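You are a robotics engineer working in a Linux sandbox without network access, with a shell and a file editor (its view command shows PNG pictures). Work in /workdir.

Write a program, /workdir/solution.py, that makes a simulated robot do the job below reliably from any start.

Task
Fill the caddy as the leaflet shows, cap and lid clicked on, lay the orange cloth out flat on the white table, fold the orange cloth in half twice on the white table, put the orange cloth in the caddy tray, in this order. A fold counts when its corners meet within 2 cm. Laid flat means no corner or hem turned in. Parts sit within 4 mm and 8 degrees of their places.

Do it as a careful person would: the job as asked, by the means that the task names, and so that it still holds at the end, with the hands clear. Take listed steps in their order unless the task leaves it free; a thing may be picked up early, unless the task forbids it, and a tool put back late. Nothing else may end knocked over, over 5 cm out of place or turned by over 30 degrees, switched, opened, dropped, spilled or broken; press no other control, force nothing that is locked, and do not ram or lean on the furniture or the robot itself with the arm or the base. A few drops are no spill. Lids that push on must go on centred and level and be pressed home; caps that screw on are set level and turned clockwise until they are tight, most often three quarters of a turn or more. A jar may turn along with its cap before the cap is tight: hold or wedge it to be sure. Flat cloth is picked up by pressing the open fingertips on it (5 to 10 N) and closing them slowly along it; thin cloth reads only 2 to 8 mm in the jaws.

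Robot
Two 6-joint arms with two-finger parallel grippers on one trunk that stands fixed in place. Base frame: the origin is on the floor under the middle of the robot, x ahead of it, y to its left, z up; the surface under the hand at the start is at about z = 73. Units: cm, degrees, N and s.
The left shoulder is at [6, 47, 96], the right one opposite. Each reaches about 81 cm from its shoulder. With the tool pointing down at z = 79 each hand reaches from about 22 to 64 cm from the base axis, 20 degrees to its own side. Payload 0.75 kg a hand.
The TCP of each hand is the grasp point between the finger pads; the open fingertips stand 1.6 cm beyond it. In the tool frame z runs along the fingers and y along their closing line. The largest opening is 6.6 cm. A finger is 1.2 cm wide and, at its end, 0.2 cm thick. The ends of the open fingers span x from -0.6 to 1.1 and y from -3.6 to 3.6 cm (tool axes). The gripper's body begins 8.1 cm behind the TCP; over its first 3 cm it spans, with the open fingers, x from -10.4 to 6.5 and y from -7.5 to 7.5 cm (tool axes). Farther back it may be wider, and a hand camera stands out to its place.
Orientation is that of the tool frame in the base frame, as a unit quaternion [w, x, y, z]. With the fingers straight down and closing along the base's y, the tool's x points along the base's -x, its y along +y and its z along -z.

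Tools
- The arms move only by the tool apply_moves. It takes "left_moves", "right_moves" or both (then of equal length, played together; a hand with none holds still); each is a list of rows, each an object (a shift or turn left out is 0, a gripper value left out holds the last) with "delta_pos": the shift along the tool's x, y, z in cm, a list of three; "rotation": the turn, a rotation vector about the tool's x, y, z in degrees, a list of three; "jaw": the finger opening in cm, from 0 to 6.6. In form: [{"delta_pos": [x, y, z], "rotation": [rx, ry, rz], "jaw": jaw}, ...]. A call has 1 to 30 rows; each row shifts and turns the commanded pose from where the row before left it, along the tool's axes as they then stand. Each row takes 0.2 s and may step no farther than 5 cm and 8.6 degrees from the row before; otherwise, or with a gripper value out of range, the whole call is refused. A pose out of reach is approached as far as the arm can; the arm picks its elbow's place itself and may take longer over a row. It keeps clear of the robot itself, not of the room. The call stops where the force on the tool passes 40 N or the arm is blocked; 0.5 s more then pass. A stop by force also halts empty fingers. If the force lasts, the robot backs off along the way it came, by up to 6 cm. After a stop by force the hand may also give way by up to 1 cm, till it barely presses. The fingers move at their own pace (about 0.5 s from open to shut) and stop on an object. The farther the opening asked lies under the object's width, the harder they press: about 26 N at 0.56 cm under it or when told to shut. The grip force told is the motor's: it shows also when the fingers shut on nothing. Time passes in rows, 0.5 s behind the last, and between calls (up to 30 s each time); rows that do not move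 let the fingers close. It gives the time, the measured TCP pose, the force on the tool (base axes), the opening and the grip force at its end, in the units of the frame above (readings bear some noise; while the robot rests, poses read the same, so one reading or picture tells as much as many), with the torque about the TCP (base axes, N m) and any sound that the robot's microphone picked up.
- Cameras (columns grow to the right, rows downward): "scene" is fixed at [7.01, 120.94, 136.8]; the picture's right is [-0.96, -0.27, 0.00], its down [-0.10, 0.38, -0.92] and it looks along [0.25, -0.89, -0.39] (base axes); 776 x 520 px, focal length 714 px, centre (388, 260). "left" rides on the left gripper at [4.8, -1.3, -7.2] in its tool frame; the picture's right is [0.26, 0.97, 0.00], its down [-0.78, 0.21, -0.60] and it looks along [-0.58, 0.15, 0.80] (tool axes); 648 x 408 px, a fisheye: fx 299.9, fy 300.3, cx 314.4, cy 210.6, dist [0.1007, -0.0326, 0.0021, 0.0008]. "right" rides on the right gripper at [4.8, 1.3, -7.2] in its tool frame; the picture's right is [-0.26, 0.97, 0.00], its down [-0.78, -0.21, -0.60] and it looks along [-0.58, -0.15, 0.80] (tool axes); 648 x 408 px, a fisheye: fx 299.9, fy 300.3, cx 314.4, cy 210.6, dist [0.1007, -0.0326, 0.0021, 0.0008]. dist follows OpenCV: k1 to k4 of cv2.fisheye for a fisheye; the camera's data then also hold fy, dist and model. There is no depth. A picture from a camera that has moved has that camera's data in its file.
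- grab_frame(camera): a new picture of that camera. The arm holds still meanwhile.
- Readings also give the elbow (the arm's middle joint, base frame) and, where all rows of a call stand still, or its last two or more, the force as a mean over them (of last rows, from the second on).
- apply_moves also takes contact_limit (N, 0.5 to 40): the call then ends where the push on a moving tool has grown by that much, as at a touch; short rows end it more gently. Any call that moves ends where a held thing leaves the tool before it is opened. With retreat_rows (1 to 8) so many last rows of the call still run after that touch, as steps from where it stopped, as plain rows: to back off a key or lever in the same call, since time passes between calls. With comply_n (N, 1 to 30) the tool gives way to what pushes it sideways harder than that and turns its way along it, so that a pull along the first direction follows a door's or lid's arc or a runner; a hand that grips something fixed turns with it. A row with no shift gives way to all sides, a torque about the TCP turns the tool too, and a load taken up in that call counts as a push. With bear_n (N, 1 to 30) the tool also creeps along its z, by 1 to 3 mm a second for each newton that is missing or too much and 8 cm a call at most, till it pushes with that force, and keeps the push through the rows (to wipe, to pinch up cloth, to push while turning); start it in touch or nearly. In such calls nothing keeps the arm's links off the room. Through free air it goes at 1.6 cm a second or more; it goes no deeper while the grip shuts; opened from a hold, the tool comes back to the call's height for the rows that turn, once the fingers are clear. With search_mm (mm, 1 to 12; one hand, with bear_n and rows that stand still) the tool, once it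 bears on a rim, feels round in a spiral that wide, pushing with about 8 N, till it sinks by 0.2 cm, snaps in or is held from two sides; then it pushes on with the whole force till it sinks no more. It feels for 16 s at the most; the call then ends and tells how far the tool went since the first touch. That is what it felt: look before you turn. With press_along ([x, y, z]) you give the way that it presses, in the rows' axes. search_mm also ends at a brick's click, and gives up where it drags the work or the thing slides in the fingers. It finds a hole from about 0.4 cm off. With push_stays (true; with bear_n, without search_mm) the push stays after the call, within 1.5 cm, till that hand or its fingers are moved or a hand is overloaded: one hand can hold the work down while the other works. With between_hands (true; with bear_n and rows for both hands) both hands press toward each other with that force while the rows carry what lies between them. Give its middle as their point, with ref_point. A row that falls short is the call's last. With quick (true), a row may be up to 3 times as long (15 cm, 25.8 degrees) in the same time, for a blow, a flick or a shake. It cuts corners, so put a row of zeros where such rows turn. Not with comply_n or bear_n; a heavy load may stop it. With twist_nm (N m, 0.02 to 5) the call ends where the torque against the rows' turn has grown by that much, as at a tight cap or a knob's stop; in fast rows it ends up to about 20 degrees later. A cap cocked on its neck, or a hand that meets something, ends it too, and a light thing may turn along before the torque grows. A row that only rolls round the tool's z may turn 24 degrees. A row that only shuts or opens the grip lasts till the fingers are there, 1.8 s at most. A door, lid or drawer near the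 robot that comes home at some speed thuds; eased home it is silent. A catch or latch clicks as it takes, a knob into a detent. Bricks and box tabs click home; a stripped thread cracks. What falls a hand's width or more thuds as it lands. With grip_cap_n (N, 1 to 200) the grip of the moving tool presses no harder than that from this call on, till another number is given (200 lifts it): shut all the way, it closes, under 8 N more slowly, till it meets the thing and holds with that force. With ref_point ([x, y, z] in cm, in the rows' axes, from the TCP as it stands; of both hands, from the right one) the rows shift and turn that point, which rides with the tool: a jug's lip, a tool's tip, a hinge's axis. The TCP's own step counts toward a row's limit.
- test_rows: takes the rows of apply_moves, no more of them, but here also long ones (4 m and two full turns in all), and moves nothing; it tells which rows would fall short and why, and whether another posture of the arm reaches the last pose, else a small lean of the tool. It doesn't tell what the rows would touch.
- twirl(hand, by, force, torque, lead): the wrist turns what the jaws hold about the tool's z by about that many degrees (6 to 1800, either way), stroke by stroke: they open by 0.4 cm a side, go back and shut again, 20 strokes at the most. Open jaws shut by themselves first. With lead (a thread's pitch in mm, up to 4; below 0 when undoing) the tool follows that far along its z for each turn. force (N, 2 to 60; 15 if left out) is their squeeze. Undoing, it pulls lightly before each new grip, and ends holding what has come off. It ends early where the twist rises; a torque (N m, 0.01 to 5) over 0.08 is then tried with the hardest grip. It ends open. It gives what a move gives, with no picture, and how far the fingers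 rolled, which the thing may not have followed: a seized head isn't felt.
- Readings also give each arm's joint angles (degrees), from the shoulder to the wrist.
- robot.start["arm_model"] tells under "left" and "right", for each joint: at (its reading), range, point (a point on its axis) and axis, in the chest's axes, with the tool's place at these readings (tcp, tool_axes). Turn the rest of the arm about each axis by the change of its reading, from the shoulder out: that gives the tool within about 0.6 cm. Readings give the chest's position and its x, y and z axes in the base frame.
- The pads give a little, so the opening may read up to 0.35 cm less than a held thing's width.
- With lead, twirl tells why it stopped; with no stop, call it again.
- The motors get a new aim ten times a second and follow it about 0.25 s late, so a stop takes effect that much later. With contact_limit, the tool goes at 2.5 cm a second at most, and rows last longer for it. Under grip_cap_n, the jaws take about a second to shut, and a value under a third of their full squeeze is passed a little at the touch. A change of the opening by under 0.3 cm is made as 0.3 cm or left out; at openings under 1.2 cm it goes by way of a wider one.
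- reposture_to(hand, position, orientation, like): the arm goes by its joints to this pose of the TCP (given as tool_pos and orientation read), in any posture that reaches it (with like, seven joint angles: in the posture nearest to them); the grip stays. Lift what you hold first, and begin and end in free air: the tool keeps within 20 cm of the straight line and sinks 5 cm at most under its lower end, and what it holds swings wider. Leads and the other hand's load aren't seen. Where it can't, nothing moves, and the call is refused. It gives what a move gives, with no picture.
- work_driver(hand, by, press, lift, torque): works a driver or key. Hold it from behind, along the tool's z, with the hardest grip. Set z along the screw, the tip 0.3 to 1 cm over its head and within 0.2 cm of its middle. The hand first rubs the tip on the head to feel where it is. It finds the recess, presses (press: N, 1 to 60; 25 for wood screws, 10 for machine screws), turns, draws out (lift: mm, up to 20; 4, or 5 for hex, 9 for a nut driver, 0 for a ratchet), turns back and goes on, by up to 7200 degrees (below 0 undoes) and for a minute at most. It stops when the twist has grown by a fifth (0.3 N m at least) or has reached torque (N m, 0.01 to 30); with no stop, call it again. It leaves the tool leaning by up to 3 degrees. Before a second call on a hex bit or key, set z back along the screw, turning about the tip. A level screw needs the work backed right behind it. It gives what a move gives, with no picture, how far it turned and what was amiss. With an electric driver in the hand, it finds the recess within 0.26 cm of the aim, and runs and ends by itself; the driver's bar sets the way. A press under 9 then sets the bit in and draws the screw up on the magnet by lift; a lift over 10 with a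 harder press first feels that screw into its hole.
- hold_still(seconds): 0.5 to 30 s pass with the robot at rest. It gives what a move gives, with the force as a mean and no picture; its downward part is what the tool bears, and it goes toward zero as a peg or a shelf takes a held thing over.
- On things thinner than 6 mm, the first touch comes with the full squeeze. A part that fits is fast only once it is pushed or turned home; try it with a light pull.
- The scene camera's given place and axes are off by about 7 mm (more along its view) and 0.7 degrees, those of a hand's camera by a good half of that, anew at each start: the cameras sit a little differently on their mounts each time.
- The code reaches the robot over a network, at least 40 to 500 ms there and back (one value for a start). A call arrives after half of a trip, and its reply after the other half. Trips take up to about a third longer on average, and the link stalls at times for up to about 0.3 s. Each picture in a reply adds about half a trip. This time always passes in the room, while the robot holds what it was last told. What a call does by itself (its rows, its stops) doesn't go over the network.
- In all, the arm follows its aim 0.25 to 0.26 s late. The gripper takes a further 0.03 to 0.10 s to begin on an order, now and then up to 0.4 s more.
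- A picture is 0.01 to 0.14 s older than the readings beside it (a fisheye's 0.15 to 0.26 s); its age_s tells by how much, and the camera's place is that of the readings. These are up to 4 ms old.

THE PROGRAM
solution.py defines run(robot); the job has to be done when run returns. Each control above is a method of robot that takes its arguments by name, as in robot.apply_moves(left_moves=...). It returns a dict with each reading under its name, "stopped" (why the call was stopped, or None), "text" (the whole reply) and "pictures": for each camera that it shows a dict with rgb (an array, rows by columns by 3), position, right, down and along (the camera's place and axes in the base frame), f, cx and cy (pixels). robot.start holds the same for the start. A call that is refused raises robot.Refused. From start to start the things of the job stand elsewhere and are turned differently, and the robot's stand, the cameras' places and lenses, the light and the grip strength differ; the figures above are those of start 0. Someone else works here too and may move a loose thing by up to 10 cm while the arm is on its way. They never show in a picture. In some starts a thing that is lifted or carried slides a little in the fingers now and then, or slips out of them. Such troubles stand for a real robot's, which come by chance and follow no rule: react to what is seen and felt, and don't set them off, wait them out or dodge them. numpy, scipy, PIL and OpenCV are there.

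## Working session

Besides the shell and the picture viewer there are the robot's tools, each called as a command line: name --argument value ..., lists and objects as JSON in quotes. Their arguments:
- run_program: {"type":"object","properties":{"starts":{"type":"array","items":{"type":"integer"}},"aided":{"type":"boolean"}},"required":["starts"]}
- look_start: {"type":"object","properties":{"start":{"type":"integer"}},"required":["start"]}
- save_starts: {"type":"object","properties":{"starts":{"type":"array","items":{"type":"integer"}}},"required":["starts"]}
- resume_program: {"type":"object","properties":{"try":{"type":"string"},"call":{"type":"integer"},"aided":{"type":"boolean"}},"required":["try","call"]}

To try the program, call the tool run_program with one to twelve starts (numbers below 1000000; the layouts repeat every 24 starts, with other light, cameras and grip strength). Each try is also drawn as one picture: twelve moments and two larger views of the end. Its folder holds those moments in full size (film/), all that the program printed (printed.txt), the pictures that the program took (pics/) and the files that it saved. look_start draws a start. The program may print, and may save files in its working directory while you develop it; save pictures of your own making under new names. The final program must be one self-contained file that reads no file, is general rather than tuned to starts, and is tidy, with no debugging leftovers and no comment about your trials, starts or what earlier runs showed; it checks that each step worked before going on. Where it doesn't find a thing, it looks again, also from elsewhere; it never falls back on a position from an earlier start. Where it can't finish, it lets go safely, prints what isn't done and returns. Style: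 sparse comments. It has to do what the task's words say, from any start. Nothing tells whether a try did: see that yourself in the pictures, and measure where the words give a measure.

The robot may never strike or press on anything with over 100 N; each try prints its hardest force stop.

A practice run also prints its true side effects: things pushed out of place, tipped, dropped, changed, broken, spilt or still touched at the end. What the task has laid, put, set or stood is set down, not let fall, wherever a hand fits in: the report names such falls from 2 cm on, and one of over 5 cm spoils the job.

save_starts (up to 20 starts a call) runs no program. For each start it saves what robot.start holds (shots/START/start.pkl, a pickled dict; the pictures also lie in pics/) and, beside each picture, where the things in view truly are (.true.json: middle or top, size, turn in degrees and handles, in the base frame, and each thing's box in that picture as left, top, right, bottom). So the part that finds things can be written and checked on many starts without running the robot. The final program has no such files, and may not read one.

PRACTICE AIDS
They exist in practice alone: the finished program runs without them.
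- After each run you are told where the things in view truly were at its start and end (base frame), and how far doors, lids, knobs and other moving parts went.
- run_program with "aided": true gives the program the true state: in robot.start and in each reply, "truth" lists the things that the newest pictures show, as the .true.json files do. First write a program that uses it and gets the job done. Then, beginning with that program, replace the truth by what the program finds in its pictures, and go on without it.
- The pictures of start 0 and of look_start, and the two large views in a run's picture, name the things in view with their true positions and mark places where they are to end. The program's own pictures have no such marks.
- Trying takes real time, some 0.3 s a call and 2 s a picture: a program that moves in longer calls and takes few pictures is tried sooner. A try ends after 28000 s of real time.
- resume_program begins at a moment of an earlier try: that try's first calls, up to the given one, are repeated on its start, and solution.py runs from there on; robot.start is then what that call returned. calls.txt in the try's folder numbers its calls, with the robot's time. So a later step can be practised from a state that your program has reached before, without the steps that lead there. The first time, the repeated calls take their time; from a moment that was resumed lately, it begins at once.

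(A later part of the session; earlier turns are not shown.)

run_program --starts '[204,214,215,216,217,218,219,220,221,222,224,225]' --aided true

```text
start 204: the program ran to its end; ended at 1122 s after 657 calls; force stops 0; side effects: none; picture: runs/063_start204/film.png
truly, at the start (base frame, cm): screen spray middle [38.3, -9.0, 77.8], turned -18.0 degrees; dust brush middle [36.1, -21.4, 79.1], turned -97.0 degrees; putty tin middle [33.4, -35.0, 74.8], turned -95.0 degrees; spray cap middle [31.5, -5.2, 74.5], turned 30.0 degrees; putty lid middle [45.5, 15.8, 73.6], turned -120.0 degrees; orange cloth middle [57.5, 1.3, 74.6], its own corners [[47.2, 5.9, 73.7], [52.1, 1.4, 73.1], [64.2, -5.7, 73.1], [62.7, 6.2, 76.8]], 26% lying open; white table top [61.8, 28.0, 73.0], turned -90.0 degrees; caddy tray top [50.3, -25.0, 73.6], turned -90.0 degrees; brush stand middle [36.1, -21.4, 74.2], turned -97.0 degrees; cleaning caddy middle [53.2, -25.0, 74.8], turned -90.0 degrees; green t-shirt middle [55.2, 49.1, 76.5], its own corners (two of the hem, then the upper outer ends) [[57.6, 43.1, 73.1], [52.9, 48.2, 73.1], [56.2, 59.9, 73.1], [59.1, 51.6, 73.1]], the middle of its top edge [57.4, 50.7, 80.7], 17% lying open
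truly, at the end (base frame, cm): screen spray middle [40.7, -14.0, 74.6], turned 90.0 degrees; dust brush middle [36.1, -21.4, 79.1], turned -97.0 degrees; putty tin middle [50.8, -25.5, 75.4], turned 76.0 degrees; spray cap middle [66.1, -2.8, 74.5], turned -49.0 degrees; putty lid middle [46.2, 18.1, 73.6], turned -142.0 degrees; orange cloth middle [36.9, 3.3, 73.4], its own corners [[33.4, 17.3, 73.3], [37.5, 15.6, 74.6], [33.3, -10.2, 74.7], [31.3, -9.8, 73.4]], 41% lying open; white table top [61.8, 28.0, 73.0], turned -90.0 degrees; caddy tray top [50.3, -25.0, 73.6], turned -90.0 degrees; brush stand middle [36.1, -21.4, 74.2], turned -97.0 degrees; cleaning caddy middle [53.2, -25.0, 74.8], turned -90.0 degrees

start 214: the program ran to its end; ended at 1243 s after 671 calls; force stops 0; side effects: none; picture: runs/063_start214/film.png
truly, at the start (base frame, cm): screen spray middle [38.9, -14.0, 77.8], turned -39.0 degrees; dust brush middle [28.3, -30.2, 79.1], turned -83.0 degrees; putty tin middle [30.3, -37.1, 74.8], turned -62.0 degrees; spray cap middle [30.3, -13.9, 74.5], turned 170.0 degrees; putty lid middle [30.3, -0.8, 73.6], turned 64.0 degrees; orange cloth middle [53.2, -6.6, 74.6], its own corners [[45.8, 2.7, 74.2], [46.0, -6.4, 73.2], [54.4, -17.5, 73.1], [55.4, -1.9, 74.5]], 29% lying open; white table top [56.8, 23.0, 73.0], turned -90.0 degrees; caddy tray top [45.3, -30.0, 73.6], turned -90.0 degrees; brush stand middle [28.3, -30.2, 74.2], turned -83.0 degrees; cleaning caddy middle [48.2, -30.0, 74.8], turned -90.0 degrees; leaflet middle [71.9, -20.5, 86.3], turned -90.0 degrees
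truly, at the end (base frame, cm): screen spray middle [57.9, -24.0, 78.4], turned -129.0 degrees; dust brush middle [58.0, -30.0, 79.1], turned 2.0 degrees; putty tin middle [58.1, -35.8, 75.4], turned -175.0 degrees; spray cap middle [57.9, -24.0, 82.3], turned 168.0 degrees; putty lid middle [58.1, -35.8, 77.1], turned 32.0 degrees; orange cloth middle [45.2, 6.9, 73.5], its own corners [[47.0, -11.4, 73.7], [39.5, 7.7, 73.7], [46.4, 25.1, 74.0], [31.6, 6.7, 73.1]], 50% lying open; white table top [56.8, 23.0, 73.0], turned -90.0 degrees; caddy tray top [45.7, -30.1, 73.6], turned -89.0 degrees; brush stand middle [28.3, -30.3, 74.2], turned -83.0 degrees; green t-shirt middle [50.2, 44.1, 76.5], its own corners (two of the hem, then the upper outer ends) [[52.6, 38.1, 73.1], [47.9, 43.2, 73.1], [51.2, 54.9, 73.1], [54.1, 46.6, 73.1]], the middle of its top edge [52.4, 45.7, 80.7], 17% lying open; cleaning caddy middle [48.6, -30.1, 74.8], turned -89.0 degrees

start 215: the program ran to its end; ended at 1481 s after 731 calls; force stops 0; side effects: none; picture: runs/063_start215/film.png
truly, at the start (base frame, cm): screen spray middle [29.9, -13.8, 77.8], turned -46.0 degrees; dust brush middle [30.6, -21.6, 79.1], turned -102.0 degrees; putty tin middle [28.4, -33.3, 74.8], turned 168.0 degrees; spray cap middle [39.7, -10.9, 74.5], turned 118.0 degrees; putty lid middle [33.1, -5.5, 73.6], turned -82.0 degrees; orange cloth middle [53.1, -2.2, 74.7], its own corners [[43.8, 1.3, 74.4], [48.6, -3.4, 73.1], [61.2, -8.1, 73.1], [53.9, 6.0, 73.1]], 22% lying open; white table top [56.8, 28.0, 73.0], turned -90.0 degrees; caddy tray top [45.3, -25.0, 73.6], turned -90.0 degrees; cleaning caddy middle [48.2, -25.0, 74.8], turned -90.0 degrees; brush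 stand middle [30.6, -21.6, 74.2], turned -102.0 degrees; leaflet middle [72.6, -11.2, 86.3], turned -90.0 degrees
truly, at the end (base frame, cm): screen spray middle [57.6, -19.1, 78.4], turned -138.0 degrees; dust brush middle [57.6, -25.1, 79.1], turned -100.0 degrees; putty tin middle [57.6, -30.8, 75.4], turned 56.0 degrees; spray cap middle [57.6, -19.1, 82.3], turned 116.0 degrees; putty lid middle [57.6, -30.8, 77.1], turned 65.0 degrees; orange cloth middle [47.1, -23.9, 74.1], its own corners [[41.9, -16.0, 74.6], [41.6, -16.0, 74.8], [42.0, -16.0, 75.3], [42.3, -18.7, 74.2]], 27% lying open; caddy tray top [45.3, -25.0, 73.6], turned -90.0 degrees; brush stand middle [30.8, -21.7, 74.2], turned -102.0 degrees; cleaning caddy middle [48.2, -25.0, 74.8], turned -90.0 degrees; green t-shirt middle [50.2, 49.1, 76.5], its own corners (two of the hem, then the upper outer ends) [[52.6, 43.1, 73.1], [47.9, 48.2, 73.1], [51.2, 59.9, 73.1], [54.1, 51.6, 73.1]], the middle of its top edge [52.4, 50.7, 80.7], 17% lying open; leaflet middle [72.6, -11.2, 86.3], turned -90.0 degrees
Time ran short: the cloth is in the tray, but its corners may lie over 2 cm apart.

start 216: the program ran to its end; ended at 1200 s after 564 calls; force stops 0; side effects: none; picture: runs/063_start216/film.png
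truly, at the start (base frame, cm): screen spray middle [31.5, -15.2, 77.8], turned 131.0 degrees; dust brush middle [28.4, -21.0, 79.1], turned -84.0 degrees; putty tin middle [28.5, -33.4, 74.8], turned -22.0 degrees; spray cap middle [34.3, 11.9, 74.5], turned 134.0 degrees; putty lid middle [36.2, -3.2, 73.6], turned 49.0 degrees; orange cloth middle [53.6, 0.9, 74.7], its own corners [[44.5, 8.3, 74.0], [47.2, 2.6, 73.1], [54.4, -11.3, 73.1], [58.9, 3.6, 75.0]], 30% lying open; white table top [56.8, 28.0, 73.0], turned -90.0 degrees; caddy tray top [45.3, -25.0, 73.6], turned -90.0 degrees; cleaning caddy middle [48.2, -25.0, 74.8], turned -90.0 degrees; brush stand middle [28.4, -21.0, 74.2], turned -84.0 degrees; leaflet middle [77.2, -3.2, 86.3], turned -91.0 degrees; green t-shirt middle [50.2, 49.1, 76.5], its own corners (two of the hem, then the upper outer ends) [[52.6, 43.1, 73.1], [47.9, 48.2, 73.1], [51.2, 59.9, 73.1], [54.1, 51.6, 73.1]], the middle of its top edge [52.4, 50.7, 80.7], 17% lying open
truly, at the end (base frame, cm): screen spray middle [57.6, -19.0, 78.4], turned 41.0 degrees; dust brush middle [57.6, -25.0, 79.1], turned -79.0 degrees; putty tin middle [57.7, -30.8, 75.4], turned 46.0 degrees; spray cap middle [57.6, -19.0, 82.3], turned 57.0 degrees; putty lid middle [57.7, -30.8, 77.1], turned 29.0 degrees; orange cloth middle [43.6, -0.4, 73.3], its own corners [[47.9, 14.2, 73.5], [30.3, 9.2, 73.5], [34.2, -15.5, 74.0], [49.7, -9.2, 73.7]], 78% lying open; white table top [56.8, 28.0, 73.0], turned -90.0 degrees; caddy tray top [45.3, -25.0, 73.6], turned -90.0 degrees; brush stand middle [28.4, -20.9, 74.2], turned -85.0 degrees; cleaning caddy middle [48.2, -25.0, 74.8], turned -90.0 degrees

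start 217: the program ran to its end; ended at 1127 s after 571 calls; force stops 0; side effects: none; picture: runs/063_start217/film.png
truly, at the start (base frame, cm): screen spray middle [28.9, -20.0, 77.8], turned -38.0 degrees; dust brush middle [32.2, -35.8, 79.1], turned -92.0 degrees; putty tin middle [31.8, -43.1, 74.8], turned -101.0 degrees; spray cap middle [28.8, -10.6, 74.5], turned 57.0 degrees; putty lid middle [41.8, -21.4, 73.6], turned -86.0 degrees; orange cloth middle [54.5, -11.1, 74.5], its own corners [[43.1, -7.2, 73.7], [48.4, -10.7, 73.1], [60.1, -19.0, 73.1], [59.4, -6.1, 74.7]], 30% lying open; white table top [56.8, 18.0, 73.0], turned -90.0 degrees; caddy tray top [45.3, -35.0, 73.6], turned -90.0 degrees; brush stand middle [32.2, -35.8, 74.2], turned -92.0 degrees; cleaning caddy middle [48.2, -35.0, 74.8], turned -90.0 degrees
truly, at the end (base frame, cm): screen spray middle [57.6, -29.0, 78.4], turned -137.0 degrees; dust brush middle [57.6, -35.0, 79.1], turned -20.0 degrees; putty tin middle [57.7, -40.7, 75.4], turned 156.0 degrees; spray cap middle [57.6, -29.0, 82.3], turned 24.0 degrees; putty lid middle [57.7, -40.7, 77.1], turned 158.0 degrees; orange cloth middle [43.6, 0.1, 73.4], its own corners [[46.1, -6.8, 73.8], [31.4, -12.7, 74.0], [31.8, 13.2, 73.6], [49.8, 11.5, 74.1]], 73% lying open; white table top [56.8, 18.0, 73.0], turned -90.0 degrees; caddy tray top [45.4, -35.0, 73.6], turned -90.0 degrees; green t-shirt middle [50.2, 39.1, 76.5], its own corners (two of the hem, then the upper outer ends) [[52.6, 33.1, 73.1], [47.9, 38.2, 73.1], [51.2, 49.9, 73.1], [54.1, 41.6, 73.1]], the middle of its top edge [52.4, 40.7, 80.7], 17% lying open; brush stand middle [32.3, -35.8, 74.2], turned -92.0 degrees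; cleaning caddy middle [48.3, -35.0, 74.8], turned -90.0 degrees

start 218: the program ran to its end; ended at 1519 s after 841 calls; force stops 0; side effects: care cap on the floor; picture: runs/063_start218/film.png
truly, at the start (base frame, cm): screen spray middle [43.1, -11.5, 77.8], turned -151.0 degrees; dust brush middle [33.8, -34.1, 79.1], turned -112.0 degrees; putty tin middle [32.3, -24.2, 74.8], turned 29.0 degrees; spray cap middle [30.9, -12.8, 74.5], turned 98.0 degrees; putty lid middle [40.0, 2.9, 73.6], turned -162.0 degrees; orange cloth middle [57.7, -3.4, 74.9], its own corners [[48.7, 0.8, 73.7], [50.6, -4.4, 73.1], [65.1, -11.1, 73.1], [60.6, 4.2, 73.1]], 24% lying open; white table top [61.8, 23.0, 73.0], turned -90.0 degrees; caddy tray top [50.3, -30.0, 73.6], turned -90.0 degrees; brush stand middle [33.8, -34.1, 74.2], turned -112.0 degrees; cleaning caddy middle [53.2, -30.0, 74.8], turned -90.0 degrees
truly, at the end (base frame, cm): screen spray middle [48.6, -17.4, 74.6], turned -118.0 degrees; dust brush middle [33.8, -34.1, 79.1], turned -112.0 degrees; putty tin middle [62.7, -35.8, 75.4], turned 87.0 degrees; spray cap middle [21.1, -14.4, 1.5], turned 77.0 degrees; putty lid middle [62.7, -35.7, 77.2], turned 110.0 degrees; orange cloth middle [49.1, -32.6, 74.3], its own corners [[42.6, -27.6, 74.4], [41.4, -27.9, 75.1], [40.7, -30.7, 75.6], [42.8, -26.3, 74.7]], 26% lying open; white table top [61.8, 23.0, 73.0], turned -90.0 degrees; caddy tray top [50.3, -30.0, 73.6], turned -90.0 degrees; brush stand middle [33.8, -34.1, 74.2], turned -112.0 degrees; cleaning caddy middle [53.2, -30.0, 74.8], turned -90.0 degrees; green t-shirt middle [55.2, 44.1, 76.5], its own corners (two of the hem, then the upper outer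 ends) [[57.6, 38.1, 73.1], [52.9, 43.2, 73.1], [56.2, 54.9, 73.1], [59.1, 46.6, 73.1]], the middle of its top edge [57.4, 45.7, 80.7], 17% lying open; leaflet middle [80.9, -13.2, 86.3], turned -87.0 degrees; folded green t-shirt middle [48.3, 76.2, 76.1], turned -89.0 degrees
Time ran short: the cloth is in the tray, but its corners may lie over 2 cm apart.

start 219: the program ran to its end; ended at 1176 s after 636 calls; force stops 1, the hardest at 42 N; side effects: none; picture: runs/063_start219/film.png
truly, at the start (base frame, cm): screen spray middle [38.6, -0.6, 77.8], turned -166.0 degrees; dust brush middle [35.6, -30.5, 79.1], turned -90.0 degrees; putty tin middle [36.0, -37.6, 74.8], turned -133.0 degrees; spray cap middle [44.0, -13.2, 74.5], turned -169.0 degrees; putty lid middle [34.1, -23.5, 73.6], turned 7.0 degrees; orange cloth middle [55.2, -5.3, 75.1], its own corners [[46.6, -1.1, 73.1], [49.5, -5.8, 73.1], [62.3, -12.0, 73.1], [53.9, 0.9, 73.1]], 22% lying open; white table top [61.8, 23.0, 73.0], turned -90.0 degrees; caddy tray top [50.3, -30.0, 73.6], turned -90.0 degrees; brush stand middle [35.6, -30.5, 74.2], turned -90.0 degrees; cleaning caddy middle [53.2, -30.0, 74.8], turned -90.0 degrees
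truly, at the end (base frame, cm): screen spray middle [62.6, -24.0, 78.4], turned 93.0 degrees; dust brush middle [62.7, -30.0, 79.1], turned -119.0 degrees; putty tin middle [62.7, -35.8, 75.4], turned 112.0 degrees; spray cap middle [62.6, -24.0, 82.3], turned -152.0 degrees; putty lid middle [62.7, -35.8, 77.1], turned 63.0 degrees; orange cloth middle [45.4, 0.9, 73.3], its own corners [[58.5, -12.5, 73.9], [33.0, -12.3, 74.1], [32.2, 14.4, 73.1], [58.0, 13.5, 73.5]], 90% lying open; white table top [61.8, 23.0, 73.0], turned -90.0 degrees; caddy tray top [50.3, -30.0, 73.6], turned -90.0 degrees; brush stand middle [35.6, -30.4, 74.2], turned -90.0 degrees; cleaning caddy middle [53.2, -30.0, 74.8], turned -90.0 degrees

start 220: the program ran to its end; ended at 1175 s after 638 calls; force stops 0; side effects: none; picture: runs/063_start220/film.png
truly, at the start (base frame, cm): screen spray middle [33.1, -2.9, 77.8], turned 67.0 degrees; dust brush middle [31.0, -20.8, 79.1], turned -72.0 degrees; putty tin middle [29.4, -28.5, 74.8], turned -75.0 degrees; spray cap middle [38.6, 3.6, 74.5], turned 68.0 degrees; putty lid middle [30.3, -11.4, 73.6], turned 38.0 degrees; orange cloth middle [48.9, 9.7, 74.8], its own corners [[38.5, 13.6, 73.6], [43.1, 8.2, 73.1], [56.1, 2.9, 73.1], [51.9, 17.5, 74.5]], 26% lying open; white table top [56.8, 33.0, 73.0], turned -90.0 degrees; caddy tray top [45.3, -20.0, 73.6], turned -90.0 degrees; brush stand middle [31.0, -20.8, 74.2], turned -72.0 degrees; cleaning caddy middle [48.2, -20.0, 74.8], turned -90.0 degrees; leaflet middle [74.0, -4.1, 86.3], turned -90.0 degrees
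truly, at the end (base frame, cm): screen spray middle [57.6, -14.0, 78.4], turned 65.0 degrees; dust brush middle [57.7, -20.0, 79.1], turned -93.0 degrees; putty tin middle [57.7, -25.7, 75.4], turned 179.0 degrees; spray cap middle [57.6, -14.0, 82.3], turned 69.0 degrees; putty lid middle [57.7, -25.7, 77.1], turned -45.0 degrees; orange cloth middle [41.5, 5.0, 73.3], its own corners [[52.1, -6.3, 75.3], [51.0, 17.1, 73.1], [26.0, 15.4, 73.2], [32.4, -10.5, 73.1]], 84% lying open; white table top [56.8, 33.0, 73.0], turned -90.0 degrees; caddy tray top [45.3, -20.0, 73.6], turned -90.0 degrees; brush stand middle [31.0, -20.8, 74.2], turned -72.0 degrees; cleaning caddy middle [48.2, -20.0, 74.8], turned -90.0 degrees

start 221: the program ran to its end; ended at 998 s after 517 calls; force stops 0; side effects: none; picture: runs/063_start221/film.png
truly, at the start (base frame, cm): screen spray middle [35.6, -4.5, 77.8], turned 3.0 degrees; dust brush middle [29.7, -16.1, 79.1], turned -90.0 degrees; putty tin middle [29.3, -27.2, 74.8], turned -111.0 degrees; spray cap middle [36.2, 15.4, 74.5], turned -96.0 degrees; putty lid middle [33.2, 5.5, 73.6], turned 2.0 degrees; orange cloth middle [52.7, 2.6, 74.3], its own corners [[44.3, 9.6, 73.2], [45.3, 2.9, 73.1], [56.2, -6.5, 73.1], [57.3, 7.2, 74.5]], 30% lying open; white table top [56.8, 33.0, 73.0], turned -90.0 degrees; caddy tray top [45.3, -20.0, 73.6], turned -90.0 degrees; brush stand middle [29.7, -16.1, 74.2], turned -90.0 degrees; cleaning caddy middle [48.2, -20.0, 74.8], turned -90.0 degrees; leaflet middle [75.8, -7.7, 86.3], turned -91.0 degrees
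truly, at the end (base frame, cm): screen spray middle [41.3, -8.6, 74.6], turned 83.0 degrees; dust brush middle [29.7, -16.1, 79.1], turned -90.0 degrees; putty tin middle [57.6, -25.8, 75.4], turned -38.0 degrees; spray cap middle [55.3, 19.3, 74.5], turned 103.0 degrees; putty lid middle [57.8, -25.2, 77.5], turned -42.0 degrees; orange cloth middle [44.6, 6.3, 73.3], its own corners [[50.2, 17.5, 73.2], [35.0, 19.1, 74.2], [31.1, -6.2, 73.5], [49.5, -4.3, 73.6]], 75% lying open; white table top [56.8, 33.0, 73.0], turned -90.0 degrees; caddy tray top [45.3, -20.0, 73.6], turned -90.0 degrees; brush stand middle [29.7, -16.1, 74.2], turned -90.0 degrees; cleaning caddy middle [48.2, -20.0, 74.8], turned -90.0 degrees

start 222: the program ran to its end; ended at 1244 s after 667 calls; force stops 0; side effects: none; picture: runs/063_start222/film.png
truly, at the start (base frame, cm): screen spray middle [28.8, -17.0, 77.8], turned 172.0 degrees; dust brush middle [29.1, -22.9, 79.1], turned -82.0 degrees; putty tin middle [29.1, -32.0, 74.8], turned 83.0 degrees; spray cap middle [33.1, -10.8, 74.5], turned 29.0 degrees; putty lid middle [36.8, 14.5, 73.6], turned -83.0 degrees; orange cloth middle [51.2, -1.9, 74.9], its own corners [[42.6, 4.0, 73.3], [43.2, -2.3, 73.1], [57.1, -11.4, 73.1], [52.9, 3.9, 73.6]], 23% lying open; white table top [56.8, 28.0, 73.0], turned -90.0 degrees; caddy tray top [45.3, -25.0, 73.6], turned -90.0 degrees; cleaning caddy middle [48.2, -25.0, 74.8], turned -90.0 degrees; brush stand middle [29.1, -22.9, 74.2], turned -82.0 degrees; leaflet middle [75.9, -13.9, 86.3], turned -86.0 degrees
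truly, at the end (base frame, cm): screen spray middle [57.7, -19.0, 78.4], turned 83.0 degrees; dust brush middle [57.7, -25.0, 79.1], turned -94.0 degrees; putty tin middle [57.7, -30.7, 75.4], turned -29.0 degrees; spray cap middle [57.7, -19.0, 82.3], turned 20.0 degrees; putty lid middle [57.7, -30.7, 77.1], turned -63.0 degrees; orange cloth middle [46.4, -25.6, 74.1], its own corners [[42.2, -17.2, 73.9], [41.0, -18.4, 74.5], [41.6, -17.8, 75.4], [41.0, -19.8, 74.5]], 26% lying open; white table top [56.8, 28.0, 73.0], turned -90.0 degrees; caddy tray top [45.3, -25.0, 73.6], turned -90.0 degrees; cleaning caddy middle [48.2, -25.0, 74.8], turned -90.0 degrees; brush stand middle [29.2, -22.9, 74.2], turned -82.0 degrees; green t-shirt middle [50.2, 49.1, 76.5], its own corners (two of the hem, then the upper outer ends) [[52.6, 43.1, 73.1], [47.9, 48.2, 73.1], [51.2, 59.9, 73.1], [54.1, 51.6, 73.1]], the middle of its top edge [52.4, 50.7, 80.7], 17% lying open; leaflet middle [75.9, -13.9, 86.3], turned -86.0 degrees
Time ran short: the cloth is in the tray, but its corners may lie over 2 cm apart.

start 224: the program ran to its end; ended at 1494 s after 756 calls; force stops 2, the hardest at 46 N; side effects: none; picture: runs/063_start224/film.png
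truly, at the start (base frame, cm): screen spray middle [36.1, -15.1, 77.8], turned -90.0 degrees; dust brush middle [31.1, -26.5, 79.1], turned -110.0 degrees; putty tin middle [29.6, -39.0, 74.8], turned 111.0 degrees; spray cap middle [37.9, -7.1, 74.5], turned 15.0 degrees; putty lid middle [38.1, 3.8, 73.6], turned 43.0 degrees; orange cloth middle [56.6, -7.7, 75.1], its own corners [[50.1, -0.4, 74.7], [52.1, -8.1, 73.1], [61.4, -16.4, 73.1], [57.6, -4.0, 73.0]], 21% lying open; white table top [56.8, 23.0, 73.0], turned -90.0 degrees; caddy tray top [45.3, -30.0, 73.6], turned -90.0 degrees; brush stand middle [31.1, -26.5, 74.2], turned -110.0 degrees; cleaning caddy middle [48.2, -30.0, 74.8], turned -90.0 degrees
truly, at the end (base frame, cm): screen spray middle [57.6, -24.0, 78.4], turned 180.0 degrees; dust brush middle [57.7, -30.0, 79.1], turned -118.0 degrees; putty tin middle [57.7, -35.8, 75.4], turned -144.0 degrees; spray cap middle [57.6, -24.0, 82.3], turned 17.0 degrees; putty lid middle [57.7, -35.8, 77.1], turned 17.0 degrees; orange cloth middle [45.5, -29.6, 74.1], its own corners [[38.8, -24.6, 74.4], [40.1, -22.1, 75.4], [39.8, -21.8, 74.6], [41.2, -21.7, 74.6]], 26% lying open; white table top [56.8, 23.0, 73.0], turned -90.0 degrees; caddy tray top [45.3, -30.0, 73.6], turned -90.0 degrees; brush stand middle [31.2, -26.5, 74.2], turned -110.0 degrees; cleaning caddy middle [48.2, -30.0, 74.8], turned -90.0 degrees; green t-shirt middle [50.2, 44.2, 76.5], its own corners (two of the hem, then the upper outer ends) [[52.6, 38.1, 73.1], [47.9, 43.2, 73.1], [51.2, 54.9, 73.1], [54.0, 46.6, 73.1]], the middle of its top edge [52.3, 45.7, 80.7], 17% lying open; leaflet middle [74.5, -11.1, 86.3], turned -84.0 degrees; folded green t-shirt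 middle [43.2, 76.2, 76.1], turned -89.0 degrees; folded green t-shirt middle [44.1, 76.7, 74.0], turned -91.0 degrees

start 225: the program ran to its end; ended at 1247 s after 636 calls; force stops 0; side effects: none; picture: runs/063_start225/film.png
truly, at the start (base frame, cm): screen spray middle [31.4, -27.0, 77.8], turned -32.0 degrees; dust brush middle [28.9, -36.9, 79.1], turned -80.0 degrees; putty tin middle [30.3, -44.1, 74.8], turned -168.0 degrees; spray cap middle [33.3, 2.5, 74.5], turned -54.0 degrees; putty lid middle [35.8, -19.7, 73.6], turned -5.0 degrees; orange cloth middle [53.0, -12.6, 75.1], its own corners [[47.0, -4.6, 73.4], [48.3, -11.4, 73.1], [56.7, -22.2, 73.1], [53.6, -8.9, 73.1]], 20% lying open; white table top [56.8, 18.0, 73.0], turned -90.0 degrees; caddy tray top [45.3, -35.0, 73.6], turned -90.0 degrees; brush stand middle [28.9, -36.9, 74.2], turned -80.0 degrees; cleaning caddy middle [48.2, -35.0, 74.8], turned -90.0 degrees; leaflet middle [74.0, -24.5, 86.3], turned -96.0 degrees
truly, at the end (base frame, cm): screen spray middle [57.6, -29.0, 78.4], turned -115.0 degrees; dust brush middle [57.7, -34.9, 79.1], turned -130.0 degrees; putty tin middle [57.7, -40.8, 75.4], turned 54.0 degrees; spray cap middle [57.6, -29.0, 82.3], turned -53.0 degrees; putty lid middle [57.7, -40.8, 77.1], turned 37.0 degrees; orange cloth middle [35.4, 15.9, 73.7], its own corners [[31.2, 24.9, 73.1], [32.0, 23.5, 75.0], [24.3, 11.0, 73.1], [33.6, 24.9, 73.3]], 32% lying open; white table top [56.8, 18.0, 73.0], turned -90.0 degrees; caddy tray top [45.3, -35.0, 73.6], turned -90.0 degrees; green t-shirt middle [50.2, 39.1, 76.5], its own corners (two of the hem, then the upper outer ends) [[52.6, 33.1, 73.1], [47.9, 38.2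, 73.1], [51.2, 49.9, 73.1], [54.1, 41.6, 73.1]], the middle of its top edge [52.4, 40.7, 80.7], 17% lying open
```

```bash
cd /workdir; ls runs | tail -30; wc -l src/*.py; ls tmp exp
```

```text
056_start9
057_start110
058_start110
059_start110
060_start110
061_start110
062_start197
062_start198
062_start199
062_start200
062_start201
062_start202
062_start203
062_start204
062_start205
062_start207
062_start208
062_start213
063_start204
063_start214
063_start215
063_start216
063_start217
063_start218
063_start219
063_start220
063_start221
063_start222
063_start224
063_start225
    82 src/a_core.py
   135 src/b_view.py
   378 src/c_models.py
   318 src/d_arm.py
   155 src/e_cell.py
   144 src/f_sheet.py
   534 src/g_cloth.py
   219 src/h_fold.py
   360 src/i_fill.py
  2325 total
exp:
c1.py
c2.py
c3.py
c4.py
c5.py
clothlog.py
common.py
e1.py
e2.py
e3.py
f1.py
f2.py
f3.py
f4.py
f5.py
f6.py
f7.py
f8.py
g1.py
g2.py
h1.py
h2.py
j1.py
k1.py
k2.py
k3.py
m1.py
n1.py
p1.py
p2.py
q1.py
scoop.py

tmp:
a.png
a1.py
a2.py
a3.py
a4.py
a5.py
a6.py
a7.py
again.py
b.png
b1.py
b2.py
b3.py
b4.py
ba0.py
c1.pkl
c1.py
c2.py
cache.py
cad204.pkl
cal.py
col.py
d_arm_old.py
dev.py
drift.py
e.py
e1.py
e16.py
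e17.py
e18.py
e19.py
e2.py
e20.py
e21.py
e3.py
e4.py
e5.py
e6.py
e7.py
ed.py
em.py
f1.py
f2.py
f2t.py
f3.py
f3t.py
f4.py
fake.py
fh.py
fing.py
fp.py
fq.py
fr.py
ft.py
geo.py
hs.py
jc.py
jv.py
lay.py
left_m.png
lg.py
m.png
m1.png
m2.png
mc.py
mk2.py
mk3.py
mm.py
mn.py
mock.py
mont.py
mounts.pkl
mr.py
o1.txt
o2.txt
ov.py
p1.py
p2.py
pe.py
pe1.pkl
pe2.pkl
pf.py
pit.py
prof.py
q1.py
q2.py
qv.py
reach.py
rej.py
rg.py
right_m.png
room.py
rv.py
sh.py
sl.py
sm.png
sm.py
sm1.png
st.py
st1.py
summ.py
sv.py
t1.py
t204.py
ticket
tim.py
tr.py
tr2.py
tune.py
tune2.py
variants.json
vp.py
x1.py
x2.py
x3.py
```

```bash
cd /workdir; cat src/h_fold.py
```

```text
# ---------------------------------------------------------------- folding it and putting it away

class Folding(Spreading):
    FOLD, TAUT = 13.0, 12.9  # the fold's distance from the corners, and the length of a taut half
    INSET, COMB = 5.5, True

    def sighted(self, hem, target):
        """Where the corner that a hem is carried to lies now."""
        sheet = Sheet([hem.arm.look()], level=TABLE + hem.level + 0.15 * hem.layers)
        for way, other in ((hem.inward, -hem.along), (-hem.along, hem.inward)) if sheet.found else ():
            edge = sheet.edge_from(target - 3 * way - np.arange(1.5, 4, 0.25)[:, None] * other, way)
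            target = target if edge is None else target + (edge - 3) * way
        self.note_step('land %s' % hem.arm.side[0], target.round(1))
        return target

    def left_behind(self, hem):
        """Whether the right hand's camera shows a layer still lying where the lifted corner was."""
        sheet = Sheet([self.right.look()])
        ahead, aside = np.mgrid[2:6.1:0.5, 2:4.1:0.5]
        points = hem.corner + ahead[..., None] * hem.inward + aside[..., None] * hem.along
        self.note_step('land behind', (sheet.depth(points) > 0).mean() if sheet.found else -1)
        return sheet.found and (sheet.depth(points) > 0).mean() > 0.4

    def turn_over(self, hems, targets, out):
        """Draws hems out by a shift, then peels the cloth up till its corners come to lie on the targets.

        Gives where they lie; None if it gave up.
        """
        if not self.take(hems):
            return None
        targets, layers = [target + out for target in targets], hems[0].layers

        def poses(angle, slack, twist=0.0, risen=1.0, drawn=1.0):
            """The hands at an angle about the fold, or on their way there."""
            goals = {}
            for hem, target in zip(hems, targets):
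                ahead, z = (self.TAUT + 0.4 * (layers > 1) - hem.depth - slack) * toward(angle)
                p = target + (hem.inset - 0.25 * (layers == 1)) * hem.along + (ahead - self.FOLD) * hem.inward
                p += (1 - risen) * (hem.pin + drawn * out - p)
                leans = (40, 40, 35, 10) if layers > 1 else (-11, -4, 7, 7) if self.COMB else (7, 7, 7, 7)
                lean = 8 + risen * np.interp(angle, (15, 30, 45, 80), leans)
                lean = lean if layers > 1 else min(lean, 5 * (p[0] - 27))
                goals[hem.arm] = hem.pose(p, (0.3 * layers + z) * (0.2 + 0.8 * max(risen, 0) ** 0.8), -lean, *hem.bearing(risen, twist))
            return parted(goals, 0.7)

        def through(shares, drawn=1.0):
            way = [poses(80, 1.0, 18, risen, drawn) for risen in shares]
            self.cell.go({hem.arm: [goals[hem.arm] for goals in way] for hem in hems}, step=2.2, rest=1)
            return self.holding(hems)

        def put_back(shares):
            self.note_step('LEFT BEHIND')
            through([*shares, 0.1, 0], 0)
            self.cell.play({hem.arm: hem.combing(-1) for hem in hems})

        if not through((0, 0.15, 0.3, 0.6, 1)) or layers > 1 and self.left_behind(hems[0]):
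            return put_back([0.6, 0.3])
        for angle, slack, twist in ((45, 0.55, 8), (30, 0, 0)):
            if layers == 1 or twist:
                targets = [self.sighted(hem, target) for hem, target in zip(hems, targets)]
            self.cell.creep(poses(angle, slack, twist), 1.0)
            self.note_step('over', [tip_of(q).round(1) for q in poses(angle, slack, twist).values()])
        slack = 1.0 if layers == 1 else 0.0
        self.cell.creep(poses(15, 0.7 * slack), 1.0)
        landing = poses(6, slack)
        for share in (0.8, 1):
            self.cell.go({arm: [raised(arm.aim, share * min(0, tip_of(q)[2] - arm.tip[2]))] for arm, q in landing.items()}, step=0.6)
        self.note_step('down', [tip_of(q).round(1) for q in landing.values()])
        self.cell.play({hem.arm: hem.drawing_off(max(slack, 0.5)) if layers > 1 or not self.COMB else hem.combing(1, slack) for hem in hems})
        self.note_step('released')
        self.middle = np.mean([target + SIDE / 4 * (hem.along - hem.inward) for hem, target in zip(hems, targets)], 0)
        return targets

    def slide(self, start, goal):
        """Stands the left hand's fingertips on the folded cloth and slides it to a point."""
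        def on_way(share, z):
            return arm.eased(tip_pose(at(start + share * (goal - start), z), 0, (12, 0)), 0.5)

        arm = self.left
        self.cell.park(self.right)
        arm.go(on_way(0, 90), on_way(0, TABLE + 4.5), step=4.8, jaw=2.0)
        arm.creep(on_way(0, TABLE + 1.5), 0.9)
        arm.press(12, rest=4)
        self.note_step('slide0', arm.tip.round(1), arm.now[3:].round(1))
        z, steps = tip_of(arm.aim)[2], int(norm(goal - start) / 0.7) + 2
        self.cell.press({arm: arm.rows([on_way(min(1, k / steps), z) for k in range(1, steps + 2)])}, 12)
        self.cell.press({arm: arm.rows([arm.aim + np.r_[s * (goal - arm.tip[:2]), 0, 0, 0, 0] for s in (0.4, 0.8, 1.1, 1.1)])}, 12)
        self.note_step('slide1', arm.tip.round(1), arm.now[3:].round(1))
        arm.go(raised(arm.aim, 2), raised(arm.aim, 7), step=1.5)
        self.middle = goal

    def leeway(self):
        """How many cm worse a fold may be once there is no time left for another one."""
        return 1.5 if self.cell.time_used() > 0.7 else 0.0

    def folded(self, sheet, length, slack=0.0):
        """Whether the outline is that of an evenly folded cloth."""
        a, b, c, _ = box_of(sheet)
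        short, long = sorted((norm(b - a), norm(c - a)))
        self.note_step('box %.2f x %.2f fill %.3f' % (long, short, sheet.area / short / long))
        slack += self.leeway()
        return (-2.2 - slack < long - length < 2.0 + slack and -0.6 - slack < short - SIDE / 2 < 0.85 + slack
                and sheet.area > ((0.93 if length == SIDE else 0.87) - 0.05 * slack) * short * long)

    def far_hems(self, sheet):
        """The far hems and the near corners of the flat cloth, if it lies well and both hands can take hold."""
        near_right, near_left, far_right, far_left = in_order(sheet.quad()[0])
        inward = unit(near_left + near_right - far_left - far_right)
        hems = [Hem(arm, sheet, corner, arm.sign * across(inward), inward, inset=2.8)
                for arm, corner in zip(self.cell.arms, (far_left, far_right))]
        for hem in hems:
            hem.facing = heading(hem.along)
        placed = abs(sheet.middle[1] - self.centre_for(SIDE)) < 5 and sheet.middle[0] < self.front + 20
        return placed and inward[0] < -0.95 and self.plan(hems) and (hems, [near_left, near_right])

    def first_fold(self):
        hems, targets = self.lay_flat(self.far_hems)
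        out = max(0.5, max(self.front + 1.5, 28) - min(target[0] for target in targets))
        corners = self.turn_over(hems, targets, -out * hems[0].inward)
        self.doubtful = corners and corners[0][0]
        smooth = corners and all(self.groom(hem.arm, corner, unit(hem.along - hem.inward), 2, 3) < 2.2 + self.leeway()
                                 for hem, corner in zip(hems, corners))
        self.note_step('FOLD1', smooth)
        return smooth

    def way_to_place(self, corner, target):
        """The shift that brings the folded cloth's right end to where the left hand can stand nearly upright on it."""
        x = max(self.front + 2.5, 28.5) + max(0, corner[0] - target[0] - 1)
        y = next((y for y in np.arange(-8, 0, 0.5) if self.left.spare(tip_pose(vec(x + self.INSET, y, TABLE - 1), 0, (4, 0))) > 1), 0)
        return vec(x, max(y - 0.5, self.right_end + 5)) - corner

    def second_fold(self):
        """Slides the folded cloth to where the left hand can turn its right end over like a page."""
        depths, slides = [3.5, 4.2, 3.2], 0
        while depths and slides < 4:
            sheet = self.survey()
            corner, target, spine, _ = box_of(sheet)
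            inward, shift = unit(target - corner), self.way_to_place(corner, target)
            if not self.folded(sheet, SIDE, 0.6 * bool(slides)) or inward[1] < 0.9:
                return False
            hem = Hem(self.left, sheet, corner, unit(spine - corner), inward, layers=2)
            hem.facing = heading(hem.along)
            if (min(corner[0], target[0]) > self.front + 0.5 and np.abs(shift).max() < 4
                    and self.plan([hem]) and abs(hem.stance.pitch) + abs(hem.stance.skew) <= 12 + 4 * slides):
                short = min(1.5, self.groom(self.left, corner, unit(inward + hem.along), 2, 1, 1.0))
                hem.wanted = self.INSET, depths.pop(0) + 0.4 * short
                self.right.fly(self.cell.facing(self.right, at(corner + (2, -27), TABLE + 27), at(corner + 6 * inward, TABLE)))
                corners = self.turn_over([hem], [target], vec(0, 0))
                self.note_step('FOLD2', bool(corners))
                if corners:
                    return self.folded(self.survey(), SIDE / 2, 1.0) and all(
                        self.groom(self.left, corners[0] + ahead * hem.along, unit(side * hem.along - inward), 4, rounds, smooth)
                        < limit + self.leeway()
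                        for ahead, side, rounds, smooth, limit in ((0, 1, 2, 1.2, 1.6), (SIDE / 2, -1, 1, 2.2, 3.6)))
            else:
                self.slide(sheet.middle, sheet.middle + shift + capped(shift, 1.0))
                slides, self.doubtful = slides + 1, None
        return False

    def stow(self, hem):
        """Takes the cloth by its last fold and trails it over the tray's wall."""
        arm, inward = hem.arm, hem.inward
        self.cell.park(self.left)
        self.cell.find_caddy(arm)
        caddy = self.cell.caddy
        turned = wrap(caddy.yaw + 90 - heading(inward))
        if not self.take([hem]):
            return
        x, start = hem.inset - hem.wanted[0] + 0.5, arm.tip[:2]
        side = caddy.world([x, caddy.local(arm.tip)[1], 0])[:2] - start
        arm.go(*[hem.pose(start - out * inward + share * side, z, 8, share * (turned - hem.stance.skew))
                 for out, z, share in ((1, 3, 0), (2, 8, 0.1), (3, 10.5, 0.6), (5, 10, 1.1))], step=2)
        self.note_step('stow up')
        end, turned = max(-6.5, 6.3 - hem.length + hem.depth), turned - hem.stance.skew
        for ahead, z in ((min(20, caddy.local(arm.tip)[1] - 4), 7), (9, 6.5), (1, 5.5), (max(end - 1, -7), 4)):
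            self.middle = arm.tip[:2] + (0, 5)
            if not self.holding([hem]):
                return
            arm.go(hem.pose(caddy.world([x, ahead, 0]), z, 25, turned, 14), step=2.2)
            self.note_step('trail')
        arm.creep(hem.pose(caddy.world([x, end, 0]), 2.4, 25, turned, 14), 0.8)
        self.note_step('stow down', caddy.local(arm.tip))
        self.let_go([hem], -toward(caddy.yaw + 90) / 2)

    def in_tray(self):
        """The cloth's outline if it lies in the tray."""
        view = self.cell.look_from(self.right, self.right.viewing(self.cell.caddy.origin, 32, 0))
        sheet, caddy = Sheet([view], level=TABLE + 1.2), self.cell.caddy.seen_in(view, 1.5, 0.7)
        caddy = caddy if caddy and caddy.share > 0.5 else self.cell.caddy
        if sheet.found:
            outline, self.middle = (sheet.outline - caddy.origin[:2]) @ caddy.R[:2, :2], sheet.middle
            self.note_step('landed in tray', outline.min(0), outline.max(0), caddy.share if caddy is not self.cell.caddy else 0)
            return sheet if np.abs(outline).max() < Caddy.HALF + 1 else None

    def put_away(self):
        for attempt in range(6):
            sheet = self.survey()
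            if not self.folded(sheet, SIDE / 2, 0.8 * bool(attempt)):
                return False
            hem = Fold(self.right, sheet)
            if self.plan([hem]) and abs(hem.stance.pitch) + abs(hem.stance.skew) <= 16 + 8 * attempt:
                self.stow(hem)
                sheet = self.in_tray()
                if sheet:
                    corner = box_of(sheet)[1]
                    creased = self.inspect(self.right, corner, unit(sheet.middle - corner), sheet.level)[1]
                    return self.folded(sheet, SIDE / 2, 0.2) and creased < 1.8 + self.leeway()
            else:
                self.slide(sheet.middle, vec(max(self.front + 9.5, 35), max(self.right_end + 12, 2)))
        return False

    def finish(self):
        while not (self.first_fold() and self.second_fold() and self.put_away()):
            if self.cell.time_used() > 0.85:
                raise Trouble('time ran out before the cloth lay evenly folded in the tray')
        if self.leeway():
            print('Time ran short: the cloth is in the tray, but its corners may lie over 2 cm apart.')
```

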